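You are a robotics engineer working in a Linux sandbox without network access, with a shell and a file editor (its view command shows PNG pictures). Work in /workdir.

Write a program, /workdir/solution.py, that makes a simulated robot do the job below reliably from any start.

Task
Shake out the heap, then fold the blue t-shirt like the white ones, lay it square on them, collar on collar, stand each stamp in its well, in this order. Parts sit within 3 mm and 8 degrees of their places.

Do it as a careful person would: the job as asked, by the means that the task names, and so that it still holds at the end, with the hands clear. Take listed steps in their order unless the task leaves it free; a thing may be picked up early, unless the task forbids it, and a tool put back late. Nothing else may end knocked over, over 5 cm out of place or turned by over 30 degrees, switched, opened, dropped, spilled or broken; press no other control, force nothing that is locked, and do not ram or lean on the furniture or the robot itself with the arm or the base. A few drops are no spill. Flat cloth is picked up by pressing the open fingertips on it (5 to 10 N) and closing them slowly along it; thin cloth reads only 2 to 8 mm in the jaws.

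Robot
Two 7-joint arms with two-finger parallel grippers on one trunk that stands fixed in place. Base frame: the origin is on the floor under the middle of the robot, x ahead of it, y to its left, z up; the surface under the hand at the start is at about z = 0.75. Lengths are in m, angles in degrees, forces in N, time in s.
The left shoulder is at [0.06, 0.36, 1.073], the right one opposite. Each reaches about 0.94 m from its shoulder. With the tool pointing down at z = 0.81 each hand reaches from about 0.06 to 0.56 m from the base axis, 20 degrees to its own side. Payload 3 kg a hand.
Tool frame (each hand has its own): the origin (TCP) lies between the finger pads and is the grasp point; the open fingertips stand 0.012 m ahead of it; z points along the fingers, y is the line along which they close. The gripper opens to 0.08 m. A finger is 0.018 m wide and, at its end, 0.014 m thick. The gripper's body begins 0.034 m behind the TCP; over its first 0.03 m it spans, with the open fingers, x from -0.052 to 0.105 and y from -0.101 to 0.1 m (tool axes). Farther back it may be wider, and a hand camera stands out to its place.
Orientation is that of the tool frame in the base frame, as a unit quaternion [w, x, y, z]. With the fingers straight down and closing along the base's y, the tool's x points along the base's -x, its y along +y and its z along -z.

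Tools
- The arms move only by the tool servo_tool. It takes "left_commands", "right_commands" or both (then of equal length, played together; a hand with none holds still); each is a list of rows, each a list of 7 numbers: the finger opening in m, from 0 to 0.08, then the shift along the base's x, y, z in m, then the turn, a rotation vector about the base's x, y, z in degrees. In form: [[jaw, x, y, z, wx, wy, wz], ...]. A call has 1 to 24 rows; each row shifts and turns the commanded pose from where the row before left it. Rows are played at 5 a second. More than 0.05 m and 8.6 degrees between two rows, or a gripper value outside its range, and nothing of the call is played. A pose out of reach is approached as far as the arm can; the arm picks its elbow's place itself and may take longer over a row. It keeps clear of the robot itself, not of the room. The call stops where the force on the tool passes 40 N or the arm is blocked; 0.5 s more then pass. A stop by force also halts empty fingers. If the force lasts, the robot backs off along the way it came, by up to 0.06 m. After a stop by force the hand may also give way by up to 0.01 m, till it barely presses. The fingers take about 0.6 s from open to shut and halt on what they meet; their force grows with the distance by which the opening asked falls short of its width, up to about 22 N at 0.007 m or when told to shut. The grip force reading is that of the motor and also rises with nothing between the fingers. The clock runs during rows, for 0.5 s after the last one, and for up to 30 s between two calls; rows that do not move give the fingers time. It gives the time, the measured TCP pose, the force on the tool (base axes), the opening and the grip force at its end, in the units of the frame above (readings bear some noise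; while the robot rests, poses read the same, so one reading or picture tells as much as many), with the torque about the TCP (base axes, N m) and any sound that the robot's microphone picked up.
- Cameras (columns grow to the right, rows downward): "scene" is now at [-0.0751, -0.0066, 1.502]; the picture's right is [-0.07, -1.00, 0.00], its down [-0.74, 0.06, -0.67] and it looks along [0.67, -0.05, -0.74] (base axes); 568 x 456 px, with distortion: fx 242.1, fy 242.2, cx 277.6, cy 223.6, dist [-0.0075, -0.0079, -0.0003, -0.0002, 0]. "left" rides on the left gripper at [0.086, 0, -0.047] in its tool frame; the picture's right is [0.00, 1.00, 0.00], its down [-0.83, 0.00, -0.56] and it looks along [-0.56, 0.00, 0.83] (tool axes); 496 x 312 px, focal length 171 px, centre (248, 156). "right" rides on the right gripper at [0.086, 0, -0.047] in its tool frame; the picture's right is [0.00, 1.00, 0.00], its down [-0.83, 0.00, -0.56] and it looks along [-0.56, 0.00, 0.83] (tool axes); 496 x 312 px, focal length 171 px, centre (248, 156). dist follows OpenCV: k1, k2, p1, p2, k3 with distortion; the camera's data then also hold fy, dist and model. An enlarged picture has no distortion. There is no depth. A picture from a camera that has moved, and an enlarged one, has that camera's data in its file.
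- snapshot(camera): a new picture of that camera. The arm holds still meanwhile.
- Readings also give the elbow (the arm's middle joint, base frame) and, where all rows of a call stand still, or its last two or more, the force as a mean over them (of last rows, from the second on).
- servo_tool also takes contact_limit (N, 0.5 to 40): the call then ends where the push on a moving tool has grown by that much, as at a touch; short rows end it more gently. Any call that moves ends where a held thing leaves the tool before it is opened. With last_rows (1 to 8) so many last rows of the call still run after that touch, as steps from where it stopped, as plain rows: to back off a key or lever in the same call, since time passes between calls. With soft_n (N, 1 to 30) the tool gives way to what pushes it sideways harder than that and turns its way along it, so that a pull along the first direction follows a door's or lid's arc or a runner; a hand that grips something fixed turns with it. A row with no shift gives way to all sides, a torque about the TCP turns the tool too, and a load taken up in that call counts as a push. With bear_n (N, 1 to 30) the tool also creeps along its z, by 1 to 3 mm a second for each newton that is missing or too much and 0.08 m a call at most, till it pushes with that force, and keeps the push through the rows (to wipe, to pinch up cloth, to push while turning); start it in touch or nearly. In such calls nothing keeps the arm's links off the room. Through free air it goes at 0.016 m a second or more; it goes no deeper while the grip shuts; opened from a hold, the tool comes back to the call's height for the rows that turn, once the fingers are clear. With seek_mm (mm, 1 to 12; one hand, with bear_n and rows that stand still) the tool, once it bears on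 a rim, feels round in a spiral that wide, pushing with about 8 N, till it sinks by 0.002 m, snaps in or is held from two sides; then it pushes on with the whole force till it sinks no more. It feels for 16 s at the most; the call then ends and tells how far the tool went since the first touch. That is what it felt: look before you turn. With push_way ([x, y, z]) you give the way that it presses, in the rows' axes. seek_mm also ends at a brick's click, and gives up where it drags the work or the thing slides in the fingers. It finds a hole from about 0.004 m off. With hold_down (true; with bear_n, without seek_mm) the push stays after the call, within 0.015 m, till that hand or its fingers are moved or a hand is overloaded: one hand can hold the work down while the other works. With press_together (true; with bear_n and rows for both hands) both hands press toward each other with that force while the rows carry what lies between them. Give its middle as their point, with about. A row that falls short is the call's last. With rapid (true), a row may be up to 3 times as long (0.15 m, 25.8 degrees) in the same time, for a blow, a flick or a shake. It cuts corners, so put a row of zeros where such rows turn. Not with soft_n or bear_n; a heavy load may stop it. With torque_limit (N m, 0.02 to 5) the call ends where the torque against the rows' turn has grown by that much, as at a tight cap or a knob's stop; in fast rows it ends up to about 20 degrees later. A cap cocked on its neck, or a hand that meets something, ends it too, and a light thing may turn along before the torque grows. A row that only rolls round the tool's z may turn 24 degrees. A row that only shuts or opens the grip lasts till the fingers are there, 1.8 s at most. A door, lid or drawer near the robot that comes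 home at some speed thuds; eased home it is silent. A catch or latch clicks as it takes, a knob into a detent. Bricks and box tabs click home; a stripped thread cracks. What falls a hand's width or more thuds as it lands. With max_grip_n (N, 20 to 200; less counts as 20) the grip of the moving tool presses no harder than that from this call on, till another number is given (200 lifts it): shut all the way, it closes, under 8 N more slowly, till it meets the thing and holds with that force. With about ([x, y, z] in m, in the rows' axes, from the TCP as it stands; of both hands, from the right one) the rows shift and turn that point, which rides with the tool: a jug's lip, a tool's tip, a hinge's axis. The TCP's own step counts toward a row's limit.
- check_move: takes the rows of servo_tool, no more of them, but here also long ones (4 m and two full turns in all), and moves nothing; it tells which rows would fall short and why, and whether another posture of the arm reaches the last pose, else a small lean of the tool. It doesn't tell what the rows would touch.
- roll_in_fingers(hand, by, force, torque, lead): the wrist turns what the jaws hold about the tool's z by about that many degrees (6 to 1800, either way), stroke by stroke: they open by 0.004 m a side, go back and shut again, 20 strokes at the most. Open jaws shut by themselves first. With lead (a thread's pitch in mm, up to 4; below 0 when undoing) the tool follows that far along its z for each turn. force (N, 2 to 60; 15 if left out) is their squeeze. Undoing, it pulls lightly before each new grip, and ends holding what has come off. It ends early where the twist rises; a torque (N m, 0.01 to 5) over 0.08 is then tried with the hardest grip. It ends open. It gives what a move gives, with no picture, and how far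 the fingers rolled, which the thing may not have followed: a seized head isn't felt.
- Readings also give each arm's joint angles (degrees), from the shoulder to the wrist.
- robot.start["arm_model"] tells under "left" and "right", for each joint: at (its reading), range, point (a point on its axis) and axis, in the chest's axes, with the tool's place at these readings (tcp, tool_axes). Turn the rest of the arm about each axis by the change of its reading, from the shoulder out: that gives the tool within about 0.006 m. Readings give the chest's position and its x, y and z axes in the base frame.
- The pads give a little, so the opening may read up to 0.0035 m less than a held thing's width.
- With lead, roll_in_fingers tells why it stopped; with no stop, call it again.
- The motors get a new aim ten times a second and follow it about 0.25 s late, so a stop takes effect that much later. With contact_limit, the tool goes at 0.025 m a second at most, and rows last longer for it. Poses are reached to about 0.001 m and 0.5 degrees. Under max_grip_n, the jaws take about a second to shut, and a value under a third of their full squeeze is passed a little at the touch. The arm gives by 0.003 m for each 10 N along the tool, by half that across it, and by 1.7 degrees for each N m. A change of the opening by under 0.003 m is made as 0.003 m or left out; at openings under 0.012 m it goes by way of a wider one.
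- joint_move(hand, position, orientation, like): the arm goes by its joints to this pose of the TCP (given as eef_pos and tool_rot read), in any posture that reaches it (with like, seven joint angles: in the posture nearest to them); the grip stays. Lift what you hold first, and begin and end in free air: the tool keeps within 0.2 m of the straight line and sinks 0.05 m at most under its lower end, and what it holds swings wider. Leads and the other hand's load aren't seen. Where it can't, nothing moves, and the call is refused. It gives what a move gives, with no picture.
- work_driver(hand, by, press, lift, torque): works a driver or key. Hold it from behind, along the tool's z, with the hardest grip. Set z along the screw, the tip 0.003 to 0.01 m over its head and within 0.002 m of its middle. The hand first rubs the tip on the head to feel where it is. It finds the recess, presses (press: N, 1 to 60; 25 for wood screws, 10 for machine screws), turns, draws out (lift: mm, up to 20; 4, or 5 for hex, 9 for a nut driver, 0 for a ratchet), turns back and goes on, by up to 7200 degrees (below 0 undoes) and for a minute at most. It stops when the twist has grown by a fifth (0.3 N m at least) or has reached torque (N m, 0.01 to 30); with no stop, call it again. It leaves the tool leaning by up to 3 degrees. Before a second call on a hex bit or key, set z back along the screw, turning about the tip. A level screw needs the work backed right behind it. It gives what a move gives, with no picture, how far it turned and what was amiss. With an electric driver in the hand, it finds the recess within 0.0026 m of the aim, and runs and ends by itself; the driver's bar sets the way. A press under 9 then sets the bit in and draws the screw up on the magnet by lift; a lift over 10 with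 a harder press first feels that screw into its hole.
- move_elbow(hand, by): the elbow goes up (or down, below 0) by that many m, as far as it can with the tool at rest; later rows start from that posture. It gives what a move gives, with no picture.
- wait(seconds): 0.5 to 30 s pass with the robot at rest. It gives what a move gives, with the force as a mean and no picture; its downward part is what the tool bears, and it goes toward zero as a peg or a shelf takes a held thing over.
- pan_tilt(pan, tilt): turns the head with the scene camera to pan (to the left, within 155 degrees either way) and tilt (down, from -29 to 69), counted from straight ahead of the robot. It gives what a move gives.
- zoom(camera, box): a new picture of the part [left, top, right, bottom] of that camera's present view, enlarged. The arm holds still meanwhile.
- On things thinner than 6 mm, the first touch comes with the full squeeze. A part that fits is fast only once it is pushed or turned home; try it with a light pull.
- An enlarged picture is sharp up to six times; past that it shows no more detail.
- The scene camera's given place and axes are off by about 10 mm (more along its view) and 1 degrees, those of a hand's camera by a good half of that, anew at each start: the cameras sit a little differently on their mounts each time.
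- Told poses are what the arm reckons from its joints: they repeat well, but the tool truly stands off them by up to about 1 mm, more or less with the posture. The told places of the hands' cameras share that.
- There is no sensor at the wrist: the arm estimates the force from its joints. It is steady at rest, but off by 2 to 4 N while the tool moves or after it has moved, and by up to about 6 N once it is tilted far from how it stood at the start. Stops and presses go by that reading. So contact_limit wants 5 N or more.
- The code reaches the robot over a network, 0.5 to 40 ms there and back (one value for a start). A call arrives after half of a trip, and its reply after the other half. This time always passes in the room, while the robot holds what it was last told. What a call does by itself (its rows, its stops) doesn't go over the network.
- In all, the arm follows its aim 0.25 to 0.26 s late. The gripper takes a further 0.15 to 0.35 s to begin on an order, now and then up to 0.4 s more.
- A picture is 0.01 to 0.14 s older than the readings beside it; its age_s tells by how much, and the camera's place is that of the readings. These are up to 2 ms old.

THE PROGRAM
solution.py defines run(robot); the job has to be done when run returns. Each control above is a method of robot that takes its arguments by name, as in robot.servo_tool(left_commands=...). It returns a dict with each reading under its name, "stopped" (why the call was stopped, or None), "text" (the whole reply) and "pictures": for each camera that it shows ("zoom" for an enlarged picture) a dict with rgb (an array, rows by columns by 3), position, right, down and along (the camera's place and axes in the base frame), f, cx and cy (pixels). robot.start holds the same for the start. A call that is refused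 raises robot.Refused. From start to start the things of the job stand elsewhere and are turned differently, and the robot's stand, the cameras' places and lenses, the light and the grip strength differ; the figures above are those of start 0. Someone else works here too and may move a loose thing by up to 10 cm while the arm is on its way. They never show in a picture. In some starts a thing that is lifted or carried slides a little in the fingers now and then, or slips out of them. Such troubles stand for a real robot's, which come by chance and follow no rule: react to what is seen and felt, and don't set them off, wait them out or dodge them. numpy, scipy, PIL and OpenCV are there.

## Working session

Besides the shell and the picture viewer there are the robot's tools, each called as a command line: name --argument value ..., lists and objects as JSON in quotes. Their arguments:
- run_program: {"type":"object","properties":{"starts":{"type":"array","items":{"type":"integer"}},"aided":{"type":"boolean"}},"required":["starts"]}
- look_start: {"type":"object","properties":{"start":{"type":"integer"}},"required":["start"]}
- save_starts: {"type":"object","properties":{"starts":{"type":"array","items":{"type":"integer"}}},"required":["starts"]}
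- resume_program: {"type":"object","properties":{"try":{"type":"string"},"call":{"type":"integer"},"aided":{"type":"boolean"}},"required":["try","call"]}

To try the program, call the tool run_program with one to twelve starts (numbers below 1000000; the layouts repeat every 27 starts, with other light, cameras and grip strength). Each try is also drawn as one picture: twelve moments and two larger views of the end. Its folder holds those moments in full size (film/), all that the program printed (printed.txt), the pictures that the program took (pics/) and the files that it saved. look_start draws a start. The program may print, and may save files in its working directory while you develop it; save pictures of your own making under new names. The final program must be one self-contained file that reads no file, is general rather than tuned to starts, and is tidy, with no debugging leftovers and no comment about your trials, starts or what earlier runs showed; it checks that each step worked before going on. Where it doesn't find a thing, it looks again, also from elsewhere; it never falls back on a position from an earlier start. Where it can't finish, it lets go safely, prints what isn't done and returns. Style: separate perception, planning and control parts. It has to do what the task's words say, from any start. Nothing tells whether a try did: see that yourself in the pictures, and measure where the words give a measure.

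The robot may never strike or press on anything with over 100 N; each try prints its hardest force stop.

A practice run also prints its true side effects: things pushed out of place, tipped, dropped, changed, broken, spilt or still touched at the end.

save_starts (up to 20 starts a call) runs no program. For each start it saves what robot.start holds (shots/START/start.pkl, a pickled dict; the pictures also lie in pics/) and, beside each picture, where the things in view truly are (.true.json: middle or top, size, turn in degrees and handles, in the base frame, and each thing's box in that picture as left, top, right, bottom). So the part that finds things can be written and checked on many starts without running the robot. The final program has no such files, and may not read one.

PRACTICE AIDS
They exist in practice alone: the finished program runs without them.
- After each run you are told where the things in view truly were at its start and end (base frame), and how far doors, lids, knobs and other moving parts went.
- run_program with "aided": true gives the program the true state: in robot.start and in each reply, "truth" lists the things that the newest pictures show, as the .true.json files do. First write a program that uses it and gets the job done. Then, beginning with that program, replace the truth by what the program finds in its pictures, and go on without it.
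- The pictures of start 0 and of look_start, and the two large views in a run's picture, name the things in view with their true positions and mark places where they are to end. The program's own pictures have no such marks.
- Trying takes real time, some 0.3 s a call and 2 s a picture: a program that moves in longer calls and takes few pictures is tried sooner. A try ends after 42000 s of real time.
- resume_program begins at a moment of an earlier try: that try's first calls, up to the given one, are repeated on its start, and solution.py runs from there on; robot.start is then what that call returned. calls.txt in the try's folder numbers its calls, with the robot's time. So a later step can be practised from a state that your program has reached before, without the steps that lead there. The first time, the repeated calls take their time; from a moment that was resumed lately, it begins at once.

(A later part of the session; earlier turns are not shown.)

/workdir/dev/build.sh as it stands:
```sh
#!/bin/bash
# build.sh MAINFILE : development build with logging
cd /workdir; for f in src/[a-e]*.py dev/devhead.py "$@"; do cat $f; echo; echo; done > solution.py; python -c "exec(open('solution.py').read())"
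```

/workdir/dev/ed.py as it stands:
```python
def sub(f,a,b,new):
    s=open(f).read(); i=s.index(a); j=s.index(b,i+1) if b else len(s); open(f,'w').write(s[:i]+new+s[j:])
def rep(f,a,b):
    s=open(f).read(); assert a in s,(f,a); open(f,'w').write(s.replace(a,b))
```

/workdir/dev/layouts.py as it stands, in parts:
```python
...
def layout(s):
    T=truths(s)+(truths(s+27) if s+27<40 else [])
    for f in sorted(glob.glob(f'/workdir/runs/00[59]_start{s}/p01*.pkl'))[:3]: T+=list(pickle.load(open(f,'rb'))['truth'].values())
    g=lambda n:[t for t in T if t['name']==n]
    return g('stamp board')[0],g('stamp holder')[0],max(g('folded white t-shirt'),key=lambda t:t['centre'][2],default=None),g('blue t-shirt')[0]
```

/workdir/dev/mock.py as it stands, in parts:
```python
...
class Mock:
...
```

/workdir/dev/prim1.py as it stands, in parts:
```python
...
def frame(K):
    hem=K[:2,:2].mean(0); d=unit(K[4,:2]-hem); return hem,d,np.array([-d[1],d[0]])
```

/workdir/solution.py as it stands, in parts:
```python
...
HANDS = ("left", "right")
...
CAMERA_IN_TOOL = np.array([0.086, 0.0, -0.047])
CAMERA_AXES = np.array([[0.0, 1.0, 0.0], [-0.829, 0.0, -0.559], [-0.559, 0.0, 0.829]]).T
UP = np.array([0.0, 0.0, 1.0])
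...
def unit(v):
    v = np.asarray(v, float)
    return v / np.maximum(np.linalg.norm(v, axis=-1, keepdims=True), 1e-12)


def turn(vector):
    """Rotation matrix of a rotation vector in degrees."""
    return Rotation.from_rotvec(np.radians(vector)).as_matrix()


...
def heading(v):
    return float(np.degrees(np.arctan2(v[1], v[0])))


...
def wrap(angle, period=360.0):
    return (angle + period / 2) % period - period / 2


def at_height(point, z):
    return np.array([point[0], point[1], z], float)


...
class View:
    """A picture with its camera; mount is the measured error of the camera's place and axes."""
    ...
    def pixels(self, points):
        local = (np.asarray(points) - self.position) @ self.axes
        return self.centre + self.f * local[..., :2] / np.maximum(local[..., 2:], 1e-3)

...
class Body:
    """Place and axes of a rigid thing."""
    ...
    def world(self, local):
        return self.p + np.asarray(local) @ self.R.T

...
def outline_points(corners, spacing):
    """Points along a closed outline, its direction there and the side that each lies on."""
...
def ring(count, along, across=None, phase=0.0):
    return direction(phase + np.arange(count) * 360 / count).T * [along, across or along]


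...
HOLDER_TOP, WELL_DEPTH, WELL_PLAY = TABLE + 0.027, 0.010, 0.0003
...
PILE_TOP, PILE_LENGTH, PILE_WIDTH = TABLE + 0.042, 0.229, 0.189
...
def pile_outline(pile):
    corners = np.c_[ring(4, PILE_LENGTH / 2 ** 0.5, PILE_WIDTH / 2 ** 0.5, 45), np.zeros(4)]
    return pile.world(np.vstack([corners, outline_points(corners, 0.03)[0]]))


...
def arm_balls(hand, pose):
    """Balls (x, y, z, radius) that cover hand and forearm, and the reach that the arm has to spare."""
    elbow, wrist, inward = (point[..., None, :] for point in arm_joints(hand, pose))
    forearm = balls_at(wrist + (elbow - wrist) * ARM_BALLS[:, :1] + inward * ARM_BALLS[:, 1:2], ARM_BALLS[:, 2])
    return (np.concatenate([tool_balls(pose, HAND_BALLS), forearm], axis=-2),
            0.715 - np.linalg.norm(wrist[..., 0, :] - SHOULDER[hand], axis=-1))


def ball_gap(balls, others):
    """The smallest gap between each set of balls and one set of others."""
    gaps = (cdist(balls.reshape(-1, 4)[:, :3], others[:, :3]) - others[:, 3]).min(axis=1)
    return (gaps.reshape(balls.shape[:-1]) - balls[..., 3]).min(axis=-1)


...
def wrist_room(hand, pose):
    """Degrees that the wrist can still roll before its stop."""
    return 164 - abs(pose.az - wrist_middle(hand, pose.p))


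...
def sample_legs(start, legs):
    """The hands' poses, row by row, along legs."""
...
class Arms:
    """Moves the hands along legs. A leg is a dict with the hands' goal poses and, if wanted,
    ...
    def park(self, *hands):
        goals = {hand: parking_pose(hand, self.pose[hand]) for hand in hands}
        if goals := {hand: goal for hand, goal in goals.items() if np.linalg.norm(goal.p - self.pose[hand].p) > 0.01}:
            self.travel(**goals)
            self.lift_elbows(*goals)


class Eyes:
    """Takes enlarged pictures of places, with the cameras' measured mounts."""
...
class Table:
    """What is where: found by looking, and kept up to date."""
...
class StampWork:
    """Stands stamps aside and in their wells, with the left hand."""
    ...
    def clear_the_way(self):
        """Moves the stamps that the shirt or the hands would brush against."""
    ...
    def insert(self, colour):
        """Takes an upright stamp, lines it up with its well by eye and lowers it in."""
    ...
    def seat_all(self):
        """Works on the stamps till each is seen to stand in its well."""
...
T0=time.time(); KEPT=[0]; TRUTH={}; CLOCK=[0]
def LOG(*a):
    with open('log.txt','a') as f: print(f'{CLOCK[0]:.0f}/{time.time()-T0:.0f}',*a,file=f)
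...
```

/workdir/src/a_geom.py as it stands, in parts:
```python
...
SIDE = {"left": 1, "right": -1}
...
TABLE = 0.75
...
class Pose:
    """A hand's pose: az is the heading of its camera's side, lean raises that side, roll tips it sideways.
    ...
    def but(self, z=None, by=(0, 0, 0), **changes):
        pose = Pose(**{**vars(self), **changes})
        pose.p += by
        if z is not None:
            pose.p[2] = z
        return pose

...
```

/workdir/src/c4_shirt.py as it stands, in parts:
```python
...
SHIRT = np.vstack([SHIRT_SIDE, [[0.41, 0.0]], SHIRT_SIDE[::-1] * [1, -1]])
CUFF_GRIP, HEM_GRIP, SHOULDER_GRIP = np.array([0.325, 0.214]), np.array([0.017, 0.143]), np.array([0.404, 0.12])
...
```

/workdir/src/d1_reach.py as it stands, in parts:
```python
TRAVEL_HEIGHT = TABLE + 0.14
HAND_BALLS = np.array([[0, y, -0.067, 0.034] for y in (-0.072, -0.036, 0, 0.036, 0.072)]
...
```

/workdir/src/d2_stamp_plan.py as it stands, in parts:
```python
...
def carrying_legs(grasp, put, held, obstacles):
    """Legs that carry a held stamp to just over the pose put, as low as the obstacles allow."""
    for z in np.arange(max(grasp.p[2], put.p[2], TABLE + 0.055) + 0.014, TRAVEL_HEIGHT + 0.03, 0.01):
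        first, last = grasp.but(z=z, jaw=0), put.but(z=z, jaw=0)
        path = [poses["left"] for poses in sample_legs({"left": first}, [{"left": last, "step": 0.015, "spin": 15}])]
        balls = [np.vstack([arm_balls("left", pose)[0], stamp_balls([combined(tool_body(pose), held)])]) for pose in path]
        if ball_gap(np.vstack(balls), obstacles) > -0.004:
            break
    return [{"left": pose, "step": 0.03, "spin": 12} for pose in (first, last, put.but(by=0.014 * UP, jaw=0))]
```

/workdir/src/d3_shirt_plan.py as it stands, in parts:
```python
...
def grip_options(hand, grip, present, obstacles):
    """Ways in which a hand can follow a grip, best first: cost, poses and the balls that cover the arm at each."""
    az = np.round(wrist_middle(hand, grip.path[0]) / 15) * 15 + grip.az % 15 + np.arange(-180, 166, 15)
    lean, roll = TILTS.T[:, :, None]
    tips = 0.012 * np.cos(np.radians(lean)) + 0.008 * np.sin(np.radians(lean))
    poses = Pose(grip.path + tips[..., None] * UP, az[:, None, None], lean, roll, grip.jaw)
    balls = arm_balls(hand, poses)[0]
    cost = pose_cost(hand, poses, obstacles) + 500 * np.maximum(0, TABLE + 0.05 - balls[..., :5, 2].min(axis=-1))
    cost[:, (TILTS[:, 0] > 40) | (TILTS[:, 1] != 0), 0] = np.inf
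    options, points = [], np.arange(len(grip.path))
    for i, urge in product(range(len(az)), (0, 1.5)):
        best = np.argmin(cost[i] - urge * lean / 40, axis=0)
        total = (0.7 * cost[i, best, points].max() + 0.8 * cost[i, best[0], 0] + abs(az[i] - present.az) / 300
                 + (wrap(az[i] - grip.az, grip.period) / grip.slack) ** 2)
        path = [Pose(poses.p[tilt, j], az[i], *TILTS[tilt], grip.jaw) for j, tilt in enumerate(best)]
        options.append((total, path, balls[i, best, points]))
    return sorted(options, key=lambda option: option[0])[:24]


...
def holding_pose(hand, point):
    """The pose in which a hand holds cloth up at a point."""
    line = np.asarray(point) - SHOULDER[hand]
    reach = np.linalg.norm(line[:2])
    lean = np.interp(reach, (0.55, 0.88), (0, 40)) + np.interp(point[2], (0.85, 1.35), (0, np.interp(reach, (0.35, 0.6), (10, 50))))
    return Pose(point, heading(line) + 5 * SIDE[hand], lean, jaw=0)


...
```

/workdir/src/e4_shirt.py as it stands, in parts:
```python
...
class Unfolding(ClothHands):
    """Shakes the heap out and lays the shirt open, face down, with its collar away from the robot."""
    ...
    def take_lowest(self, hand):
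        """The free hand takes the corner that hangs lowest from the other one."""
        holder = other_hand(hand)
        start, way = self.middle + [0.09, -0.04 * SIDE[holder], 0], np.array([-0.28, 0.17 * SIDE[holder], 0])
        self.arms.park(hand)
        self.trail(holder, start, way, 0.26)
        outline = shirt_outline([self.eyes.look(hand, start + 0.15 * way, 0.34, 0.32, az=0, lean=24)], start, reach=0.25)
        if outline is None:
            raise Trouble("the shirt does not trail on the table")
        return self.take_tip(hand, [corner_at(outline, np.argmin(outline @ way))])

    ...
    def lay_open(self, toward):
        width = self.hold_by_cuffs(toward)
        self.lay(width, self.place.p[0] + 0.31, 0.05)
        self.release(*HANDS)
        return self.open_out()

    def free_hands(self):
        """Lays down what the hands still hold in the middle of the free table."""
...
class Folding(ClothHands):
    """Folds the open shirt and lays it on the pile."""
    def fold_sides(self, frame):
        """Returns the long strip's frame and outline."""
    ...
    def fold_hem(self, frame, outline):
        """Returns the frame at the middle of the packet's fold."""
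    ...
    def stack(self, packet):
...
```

```bash
cd /workdir
cat > dev/run_all.py <<'E'
class Late(Exception): pass
LIMIT=[1e9]
_call=Arms.call
def call(self,name,**k):
    if time.time()-T0>LIMIT[0]: raise Late()
    r=_call(self,name,**k); CLOCK[0]=self.state['time_s']; return r
Arms.call=call
def run(robot):
    try:
        arms=Arms(robot); eyes=Eyes(arms); table=Table(arms,eyes); table.survey(); W=StampWork(table); W.clear_the_way(); LOG('CLEARED')
        U=Unfolding(table); F=Folding(table)
        try:
            LIMIT[0]=6000; frame,up=U.lay_open(np.zeros(3)); LOG('OPEN',up); LIMIT[0]=9000
            F.stack(F.fold_hem(*F.fold_sides(frame))); LOG('STACKED')
        except Exception:
            LOG(traceback.format_exc()[-700:]); LIMIT[0]=9000; U.free_hands()
        W.seat_all()
        arms.park(*HANDS); LOG('END',table.seated)
    except Exception: LOG(traceback.format_exc()[-700:])
E
cat > dev/mock2.py <<'E'
import sys,os,pickle,json,time,numpy as np,cv2,inspect
sys.path.insert(0,'/workdir/dev'); from mock import Mock; from layouts import layout
src=open('/workdir/solution.py').read(); os.makedirs('/tmp/mock',exist_ok=True); os.chdir('/tmp/mock')
for sid in map(int,sys.argv[1:]):
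    os.system('rm -f /tmp/mock/*'); G={}; exec(compile(src,'/workdir/solution.py','exec'),G); globals().update({k:v for k,v in G.items() if not k.startswith('__')})
    b,h,p,sh=layout(sid); o=np.array(b['centre'][:2])-[0.576,0.126]; S=dict(n={},worst=[9,9,999])
    class M(Mock):
        def cam(s,c):
            pic=dict(s.start['pictures'][c])
            if c!='scene':
                w,x,y,z=s.s[c+'_tool_rot']; R=Rotation.from_quat([x,y,z,w]).as_matrix(); A=R@CAMERA_AXES
                pic.update(position=s.s[c+'_eef_pos']+R@CAMERA_IN_TOOL,right=A[:,0],down=A[:,1],along=A[:,2])
            return pic
        def snapshot(s,camera): return dict(s.s,pictures={camera:s.cam(camera)})
        def check_move(s,**k): return dict(text='ok')
        def move_elbow(s,**k): return dict(s.s)
        def servo_tool(s,contact_limit=None,**k):
            if contact_limit==5.5:
                n=S['n']['taut']=S['n'].get('taut',0)+1; w=(0.51 if n==1 else 0.45)-(s.s['left_eef_pos'][1]-s.s['right_eef_pos'][1])
                return dict(Mock.servo_tool(s,[[0,0,w/8,0,0,0,0]]*4,[[0,0,-w/8,0,0,0,0]]*4),stopped='touch')
            return dict(Mock.servo_tool(s,**k),stopped=None)
        def zoom(s,camera,box):
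            pic=s.cam(camera); H,W=pic['rgb'].shape[:2]; assert 0<=box[0]<box[2]<=W and 0<=box[1]<box[3]<=H; k=W/(box[2]-box[0])
            pic.update(f=pic['f']*k,cx=(pic['cx']-box[0])*k,cy=(pic['cy']-box[1])*k,rgb=np.full((H,W,3),(215,185,100),np.uint8)); v=View(pic,camera)
            F={f.function:f.frame.f_locals for f in inspect.stack(0)}; T=np.c_[SHIRT,np.zeros(13)]; T=outline_points(T,0.004)[0]; P=None
            L,R=np.array(s.s['left_eef_pos']),np.array(s.s['right_eef_pos'])
            def held(a,b):
                z=(T[:,:2]@[1,1j]-(a+b)/2)*abs(b-a)/(b-a); return z.real[:,None],np.maximum(z.imag*np.sign(z.imag.mean()),0)[:,None]
            if 'pick_up' in F:
                c=np.array(sh['own_corners'][2]); m=np.array(sh['centre'])
                if 'put' in S: c=S['put']; m=c+[0.1,-0.06,0]
                c[2]=m[2]=0.755; P=np.vstack([m+np.c_[ring(20,0.07,phase=heading(c-m))[3:-2],np.zeros(15)],c+0.02*unit(c-m)])
            elif 'take_lowest' in F: l=F['take_lowest']; e=unit(l['way']); n=np.cross(UP,e); P=l['start']+np.array([0.05*e,0.12*e+0.05*n,0.3*e,0.12*e-0.05*n])
            elif 'stretch' in F: a,d=held(CUFF_GRIP@[1,1j],(HEM_GRIP if S['n']['taut']==1 else CUFF_GRIP)@[1,-1j]); P=(L+R)/2+a*unit(R-L)-d*UP
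            elif 'take_free_sleeve' in F: a,d=held(CUFF_GRIP@[1,1j],HEM_GRIP@[1,-1j]); P=at_height(L-[0,0.24,0],0.755)-a*[0,1,0]-d*[1,0,0]
            elif 'stack' in F: P=pile_outline(S['pile'])[:4]
            else:
                n=S['n'].get('fold',0)
                if 'open_out' in F: S['place']=F['open_out']['self'].place
                if n==0: T[:,0]=np.minimum(T[:,0],0.31)
                if n>=2: T[:,1]=np.minimum(T[:,1],0.09)
                if n>=3: T[:,1]=np.maximum(T[:,1],-0.09)
                if n>=4: T[:,0]=np.maximum(T[:,0],0.21)
                P=S['place'].world(T)
            cv2.fillPoly(pic['rgb'],[np.int32(v.pixels(P))],(100,160,210)); return dict(s.s,pictures={'zoom':pic})
    def survey(t):
        t.arms.park(*HANDS); t.edge=0.375+o[0]; t.board_side=0.031+o[1]; S['pile']=t.pile=Body(at_height(p['centre'],PILE_TOP),turn(wrap(p['yaw']+90)*UP)); t.holder=Body(at_height(h['centre'],HOLDER_TOP),np.eye(3))
    Table.survey=survey; Table.find_pile=StampWork.clear_the_way=StampWork.seat_all=lambda s:None
    def wrapm(C,name,after):
        f=getattr(C,name)
        def g(s,*a,**k):
            r=f(s,*a,**k); after(s,*a); return r
        setattr(C,name,g)
    wrapm(ClothHands,'fold',lambda s,*a:S['n'].update(fold=S['n'].get('fold',0)+1)); wrapm(Unfolding,'put_down',lambda s,h:S.update(put=s.arms.pose[h].p.copy()))
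    att=Arms.attempt
    def attempt(s,*legs,**k):
        for q in sample_legs(s.pose,legs):
            q={**s.pose,**q}; B=[arm_balls(h,q[h]) for h in HANDS]; m=[ball_gap(B[0][0],B[1][0]),min(B[0][1],B[1][1]),min(wrist_room(h,q[h]) for h in HANDS)]
            if m[0]<0.035 or m[1]<-0.002 or m[2]<-8: S.setdefault('bad',{})['/'.join(f.function for f in inspect.stack(0)[1:7] if f.function not in('run','g','<module>'))]=np.round(m,3).tolist()
        return att(s,*legs,**k)
    Arms.attempt=attempt
    m=M(sid); G['run'](m); print(sid,m.s['time_s'],m.calls,open('log.txt').read().count('STACKED'),S.get('bad',''))
E
dev/build.sh dev/run_all.py; python dev/mock2.py 2; grep -v elbow /tmp/mock/log.txt | cut -c1-170
```

```text
2 163.7 99 1 {'travel/press/carry/take_tip/take_lowest': [0.034, 0.147, 34.0], 'stretch/hold_by_cuffs/lay_open': [0.035, 0.183, 33.824]}
2/0 CLEARED
2/0 place [ 0.425 -0.189  0.755] edge 0.42500000000000004
2/0  holding [] l [0.45, 0.48, 1.08] w=0.08 F=[0.0, 0.0, 0.0] q=[5, -5, 4, 128, 0, 56, 9] | r [0.42, -0.58, 1.08] w=0.08 F=[0.0, 0.0, 0.0] q=[15, -4, 6, 129, 0, 54, 20]
7/1   tip right [ 0.693 -0.314  0.755] 116 cost 0.1 11 0 corner 2 at 5
11/1     press {'r': ([0.6932, -0.3137, 0.7629], 0.0)}
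12/1     press {'r': ([0.6932, -0.3137, 0.7605], 0.0)}
12/1     press {'r': ([0.6932, -0.3137, 0.7581], 0.0)}
13/1     press {'r': ([0.6932, -0.3137, 0.7557], 0.0)}
14/1     carried {'r': 0.004}
21/1  holding [] l [0.45, 0.48, 1.08] w=0.08 F=[0.0, 0.0, 0.0] q=[5, -5, 4, 128, 0, 56, 9] | r [0.515, -0.099, 0.89] w=0.035 F=[0.0, 0.0, 0.0] q=[15, -4, 6, 129, 0, 54, 2
26/1   tip left [ 0.52  -0.101  0.755] -33 cost 0.5 37 0 corner 3 at 83
31/1     press {'l': ([0.52, -0.1007, 0.763], 0.0)}
32/1     press {'l': ([0.52, -0.1007, 0.7606], 0.0)}
32/1     press {'l': ([0.52, -0.1007, 0.7582], 0.0)}
33/1     press {'l': ([0.52, -0.1007, 0.7558], 0.0)}
34/1     carried {'l': 0.004}
34/1  holding ['left'] l [0.52, -0.101, 0.822] w=0.004 F=[0.0, 0.0, 0.0] q=[5, -5, 4, 128, 0, 56, 9] | r [0.42, -0.58, 1.08] w=0.08 F=[0.0, 0.0, 0.0] q=[15, -4, 6, 129, 0
41/1   tip right [ 0.652 -0.19   0.755] 150 cost 2.1 -270 28 corner 1 at 29
48/1     press {'r': ([0.6521, -0.1899, 0.7652], 0.0)}
49/1     press {'r': ([0.6521, -0.1899, 0.7628], 0.0)}
50/1     press {'r': ([0.6521, -0.1899, 0.7604], 0.0)}
51/1     press {'r': ([0.6521, -0.1899, 0.758], 0.0)}
52/1     carried {'r': 0.004}
52/1  holding ['left', 'right'] l [0.435, -0.059, 1.01] w=0.004 F=[0.0, 0.0, 0.0] q=[5, -5, 4, 128, 0, 56, 9] | r [0.652, -0.19, 0.824] w=0.004 F=[0.0, 0.0, 0.0] q=[15, -
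57/2    !! ['left', 'right'] touch [array([ 0.   , -0.025, -0.   ]), array([-0.   ,  0.025, -0.   ])] 
60/2     hold 0.495 [0.78 0.63 0.96 0.75]
66/2   tip right [ 0.487 -0.269  0.755] 37 cost 0.2 -53 0 corner 0 at 82
69/2     press {'r': ([0.4874, -0.2692, 0.763], 0.0)}
70/2     press {'r': ([0.4874, -0.2692, 0.7606], 0.0)}
70/2     press {'r': ([0.4874, -0.2692, 0.7582], 0.0)}
71/2     press {'r': ([0.4874, -0.2692, 0.7558], 0.0)}
72/2     carried {'r': 0.004}
72/2  holding ['left', 'right'] l [0.765, 0.058, 0.825] w=0.004 F=[0.0, 0.0, 0.0] q=[5, -5, 4, 128, 0, 56, 9] | r [0.487, -0.269, 0.822] w=0.004 F=[0.0, 0.0, 0.0] q=[15, 
76/2    !! ['left', 'right'] touch [array([-0.   , -0.055, -0.   ]), array([ 0.   ,  0.055, -0.   ])] 
78/2     hold 0.435 [0.78 0.97 0.74 0.74]
86/2   open [ 0.425 -0.188  0.755] 0 width 0.314 [0.105 0.105]
86/3     plan 1.6 {'l': (-24, [28, 28, 28, 28, 28, 28, 40]), 'r': (-6, [0, 0, 0, 0, 0, 0, 0])}
90/3     press {'l': ([0.6559, -0.0693, 0.7684], 0.0), 'r': ([0.656, -0.3067, 0.766], 0.0)}
91/3     press {'l': ([0.6559, -0.0693, 0.766], 0.0), 'r': ([0.656, -0.3067, 0.7637], 0.0)}
91/3     press {'l': ([0.6559, -0.0693, 0.7636], 0.0), 'r': ([0.656, -0.3067, 0.7612], 0.0)}
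92/3     press {'l': ([0.6559, -0.0693, 0.7612], 0.0), 'r': ([0.656, -0.3067, 0.7588], 0.0)}
95/3     carried {'l': 0.004, 'r': 0.004}
100/3   open [ 0.425 -0.188  0.755] 0 width 0.314 [-0.    -0.001]
100/3 OPEN False
101/3   side 1 [ 0.425 -0.188  0.755] 0 [160. 158. 157. 155. 204. 231. 175.] 2
101/4     plan 0.9 {'r': (15, [8, 8, 0, 0, 0, 0, 0]), 'l': (0, [28, 28, 28, 28, 28, 28, 28])}
105/4     press {'r': ([0.7694, -0.0072, 0.7641], 0.0), 'l': ([0.4456, -0.0432, 0.7654], 0.0)}
106/4     press {'r': ([0.7694, -0.0072, 0.7617], 0.0), 'l': ([0.4456, -0.0432, 0.763], 0.0)}
106/4     press {'r': ([0.7694, -0.0072, 0.7593], 0.0), 'l': ([0.4456, -0.0432, 0.7606], 0.0)}
107/4     press {'r': ([0.7694, -0.0072, 0.7569], 0.0), 'l': ([0.4456, -0.0432, 0.7582], 0.0)}
109/4     carried {'r': 0.004, 'l': 0.004}
114/4   side 1 [ 0.425 -0.191  0.755] 1 [93. 93. 92. 92. 91. 90. 89.] 0
114/4   side -1 [ 0.425 -0.187  0.755] -1 [161. 158. 157. 154. 202. 229. 176.] 2
114/4     plan 0.8 {'r': (-1, [0, 0, 0, 0, 0, 0, 0]), 'l': (-1, [28, 28, 28, 28, 28, 28, 28])}
119/4     press {'r': ([0.7523, -0.4004, 0.7631], 0.0), 'l': ([0.4459, -0.3331, 0.7654], 0.0)}
119/4     press {'r': ([0.7523, -0.4004, 0.7607], 0.0), 'l': ([0.4459, -0.3331, 0.763], 0.0)}
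120/4     press {'r': ([0.7523, -0.4004, 0.7583], 0.0), 'l': ([0.4459, -0.3331, 0.7606], 0.0)}
121/4     press {'r': ([0.7523, -0.4004, 0.7559], 0.0), 'l': ([0.4459, -0.3331, 0.7582], 0.0)}
124/4     carried {'r': 0.004, 'l': 0.004}
129/4   side -1 [ 0.425 -0.184  0.755] -2 [94. 92. 90. 89. 87. 86. 85.] 0
129/5     plan 0.0 {'r': (0, [0, 0, 0, 0, 0, 0, 0])}
133/5     press {'r': ([0.4434, -0.1878, 0.7661], 0.0)}
133/5     press {'r': ([0.4434, -0.1878, 0.7637], 0.0)}
134/5     press {'r': ([0.4434, -0.1878, 0.7613], 0.0)}
135/5     press {'r': ([0.4434, -0.1878, 0.7589], 0.0)}
138/5     carried {'r': 0.004}
141/5   packet [ 0.635 -0.188  0.755] 0 [-0.    -0.091  0.   ] [0.215 0.091 0.   ]
144/5     press {'r': ([0.6514, -0.1883, 0.7692], 0.0)}
145/5     press {'r': ([0.6514, -0.1883, 0.7668], 0.0)}
146/5     press {'r': ([0.6514, -0.1883, 0.7644], 0.0)}
146/5     press {'r': ([0.6514, -0.1883, 0.762], 0.0)}
149/5     carried {'r': 0.004}
154/5   pile while hanging None
157/5   set l [0.45, 0.48, 1.08] w=0.08 F=[0.0, 0.0, 0.0] q=[5, -5, 4, 128, 0, 56, 9] | r [0.503, -0.564, 0.818] w=0.004 F=[0.0, 0.0, 0.0] q=[15, -4, 6, 129, 0, 54, 20]
163/5   stacked [-0.112 -0.092  0.01 ] [0.111 0.093 0.01 ] 0.858
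163/5 STACKED
164/5 END set()
```

```bash
cd /workdir; python - <<'E'
exec(open('dev/ed.py').read())
rep('src/e4_shirt.py','self.middle + [0.09, -0.04 * SIDE[holder], 0], np.array([-0.28, 0.17 * SIDE[holder], 0])','self.middle + [0.08, -0.05 * SIDE[holder], 0], np.array([-0.21, 0.27 * SIDE[holder], 0])')
E
dev/build.sh dev/run_all.py; (python dev/mock2.py 0 1 2 3 4 5 6 9 10 14 15 16 17 20 21 24 25 26) 2>&1 | cut -c1-330
```

```text
0 140.8 86 1 
1 145.2 88 1 {'travel/press/carry/take_tip/take_lowest': [0.029, 0.255, 21.067]}
2 157.6 98 1 
3 139.2 86 1 {'travel/press/carry/take_tip/take_lowest': [0.032, 0.238, 19.595]}
4 138.2 86 1 
5 160.3 99 1 
6 156.6 98 1 
9 139.4 86 1 {'hang/trail/take_lowest/hold_by_cuffs/lay_open': [0.185, -0.017, 17.57]}
10 139.2 86 1 
14 145.4 92 1 {'hang/trail/take_lowest/hold_by_cuffs/lay_open': [0.242, -0.014, 17.57], 'carry/fold/open_out/lay_open': [0.069, -0.013, 31.823], 'release/fold/open_out/lay_open': [0.069, -0.002, 31.823]}
15 141.9 87 1 
16 144.2 86 1 {'carry/fold/fold_sides': [0.04, -0.002, 15.565], 'release/fold/fold_sides': [0.025, 0.028, 36.511]}
17 139.8 86 1 
20 145.2 86 1 {'carry/fold/fold_sides': [0.044, -0.004, 0.123], 'release/fold/fold_sides': [0.019, 0.039, 34.523]}
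21 146.2 88 1 
24 155.2 98 1 {'travel/press/carry/take_tip/take_lowest': [0.032, 0.238, 20.906]}
25 147.6 88 1 {'travel/press/carry/take_tip/take_lowest': [0.033, 0.256, 20.149], 'release/fold/fold_sides': [0.016, 0.083, 80.928], 'travel/park/top_view/fold_sides': [0.02, 0.101, 79.409]}
26 159.7 99 1 
```

```bash
cd /workdir; python - <<'E'
exec(open('dev/ed.py').read())
rep('src/d1_reach.py','TRAVEL_HEIGHT = TABLE + 0.14','TRAVEL_HEIGHT = TABLE + 0.11')
rep('src/d2_stamp_plan.py','TRAVEL_HEIGHT + 0.03','TRAVEL_HEIGHT + 0.06')
f='src/d3_shirt_plan.py'
rep(f,'''        options.append((total, path, balls[i, best, points]))''','''        raised = [arm_balls(hand, pose.but(z=TRAVEL_HEIGHT))[0] for pose in (path[0], path[-1])]
        options.append((total, path, [*balls[i, best, points], *raised]))''')
rep(f,'''    return Pose(point, heading(line) + 5 * SIDE[hand], lean, jaw=0)''','''    return Pose(point - max(0, reach - 0.89) * unit(at_height(line, 0)), heading(line) + 5 * SIDE[hand], lean, jaw=0)''')
rep('src/e4_shirt.py','self.middle + [0.08, -0.05 * SIDE[holder], 0], np.array([-0.21, 0.27 * SIDE[holder], 0])','self.middle + [0.05, -0.06 * SIDE[holder], 0], np.array([-0.17, 0.31 * SIDE[holder], 0])')
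E
dev/build.sh dev/run_all.py; (python dev/mock2.py 1 3 9 14 16 20 21 24 25) 2>&1 | cut -c1-330
```

```text
1 143.0 88 1 
3 137.2 86 1 
9 138.0 86 1 
14 143.2 92 1 {'carry/fold/open_out/lay_open': [0.083, -0.013, 15.095], 'release/fold/open_out/lay_open': [0.083, -0.013, 15.095]}
16 146.5 87 1 {'carry/fold/fold_sides': [0.036, -0.003, 14.459], 'release/fold/fold_sides': [0.036, -0.003, 14.459]}
20 146.9 87 1 {'carry/fold/fold_sides': [0.044, -0.004, 0.097], 'release/fold/fold_sides': [0.044, -0.004, 0.097]}
21 143.6 88 1 
24 152.8 98 1 
25 145.2 88 1 
```

```bash
cd /workdir; ls; cat dev/run_all.py; wc -l solution.py src/*
```

```text
dev
pics
runs
shots
solution.py
src
start0
v
class Late(Exception): pass
LIMIT=[1e9]
_call=Arms.call
def call(self,name,**k):
    if time.time()-T0>LIMIT[0]: raise Late()
    r=_call(self,name,**k); CLOCK[0]=self.state['time_s']; return r
Arms.call=call
def run(robot):
    try:
        arms=Arms(robot); eyes=Eyes(arms); table=Table(arms,eyes); table.survey(); W=StampWork(table); W.clear_the_way(); LOG('CLEARED')
        U=Unfolding(table); F=Folding(table)
        try:
            LIMIT[0]=6000; frame,up=U.lay_open(np.zeros(3)); LOG('OPEN',up); LIMIT[0]=9000
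            F.stack(F.fold_hem(*F.fold_sides(frame))); LOG('STACKED')
        except Exception:
            LOG(traceback.format_exc()[-700:]); LIMIT[0]=9000; U.free_hands()
        W.seat_all()
        arms.park(*HANDS); LOG('END',table.seated)
    except Exception: LOG(traceback.format_exc()[-700:])
  1789 solution.py
    83 src/a_geom.py
   103 src/b_view.py
    83 src/c1_edges.py
   237 src/c2_stamps.py
    52 src/c3_table.py
   132 src/c4_shirt.py
   124 src/d1_reach.py
    77 src/d2_stamp_plan.py
   139 src/d3_shirt_plan.py
   158 src/e1_arms.py
   127 src/e2_survey.py
   142 src/e3_stamps.py
   261 src/e4_shirt.py
  3507 total
```

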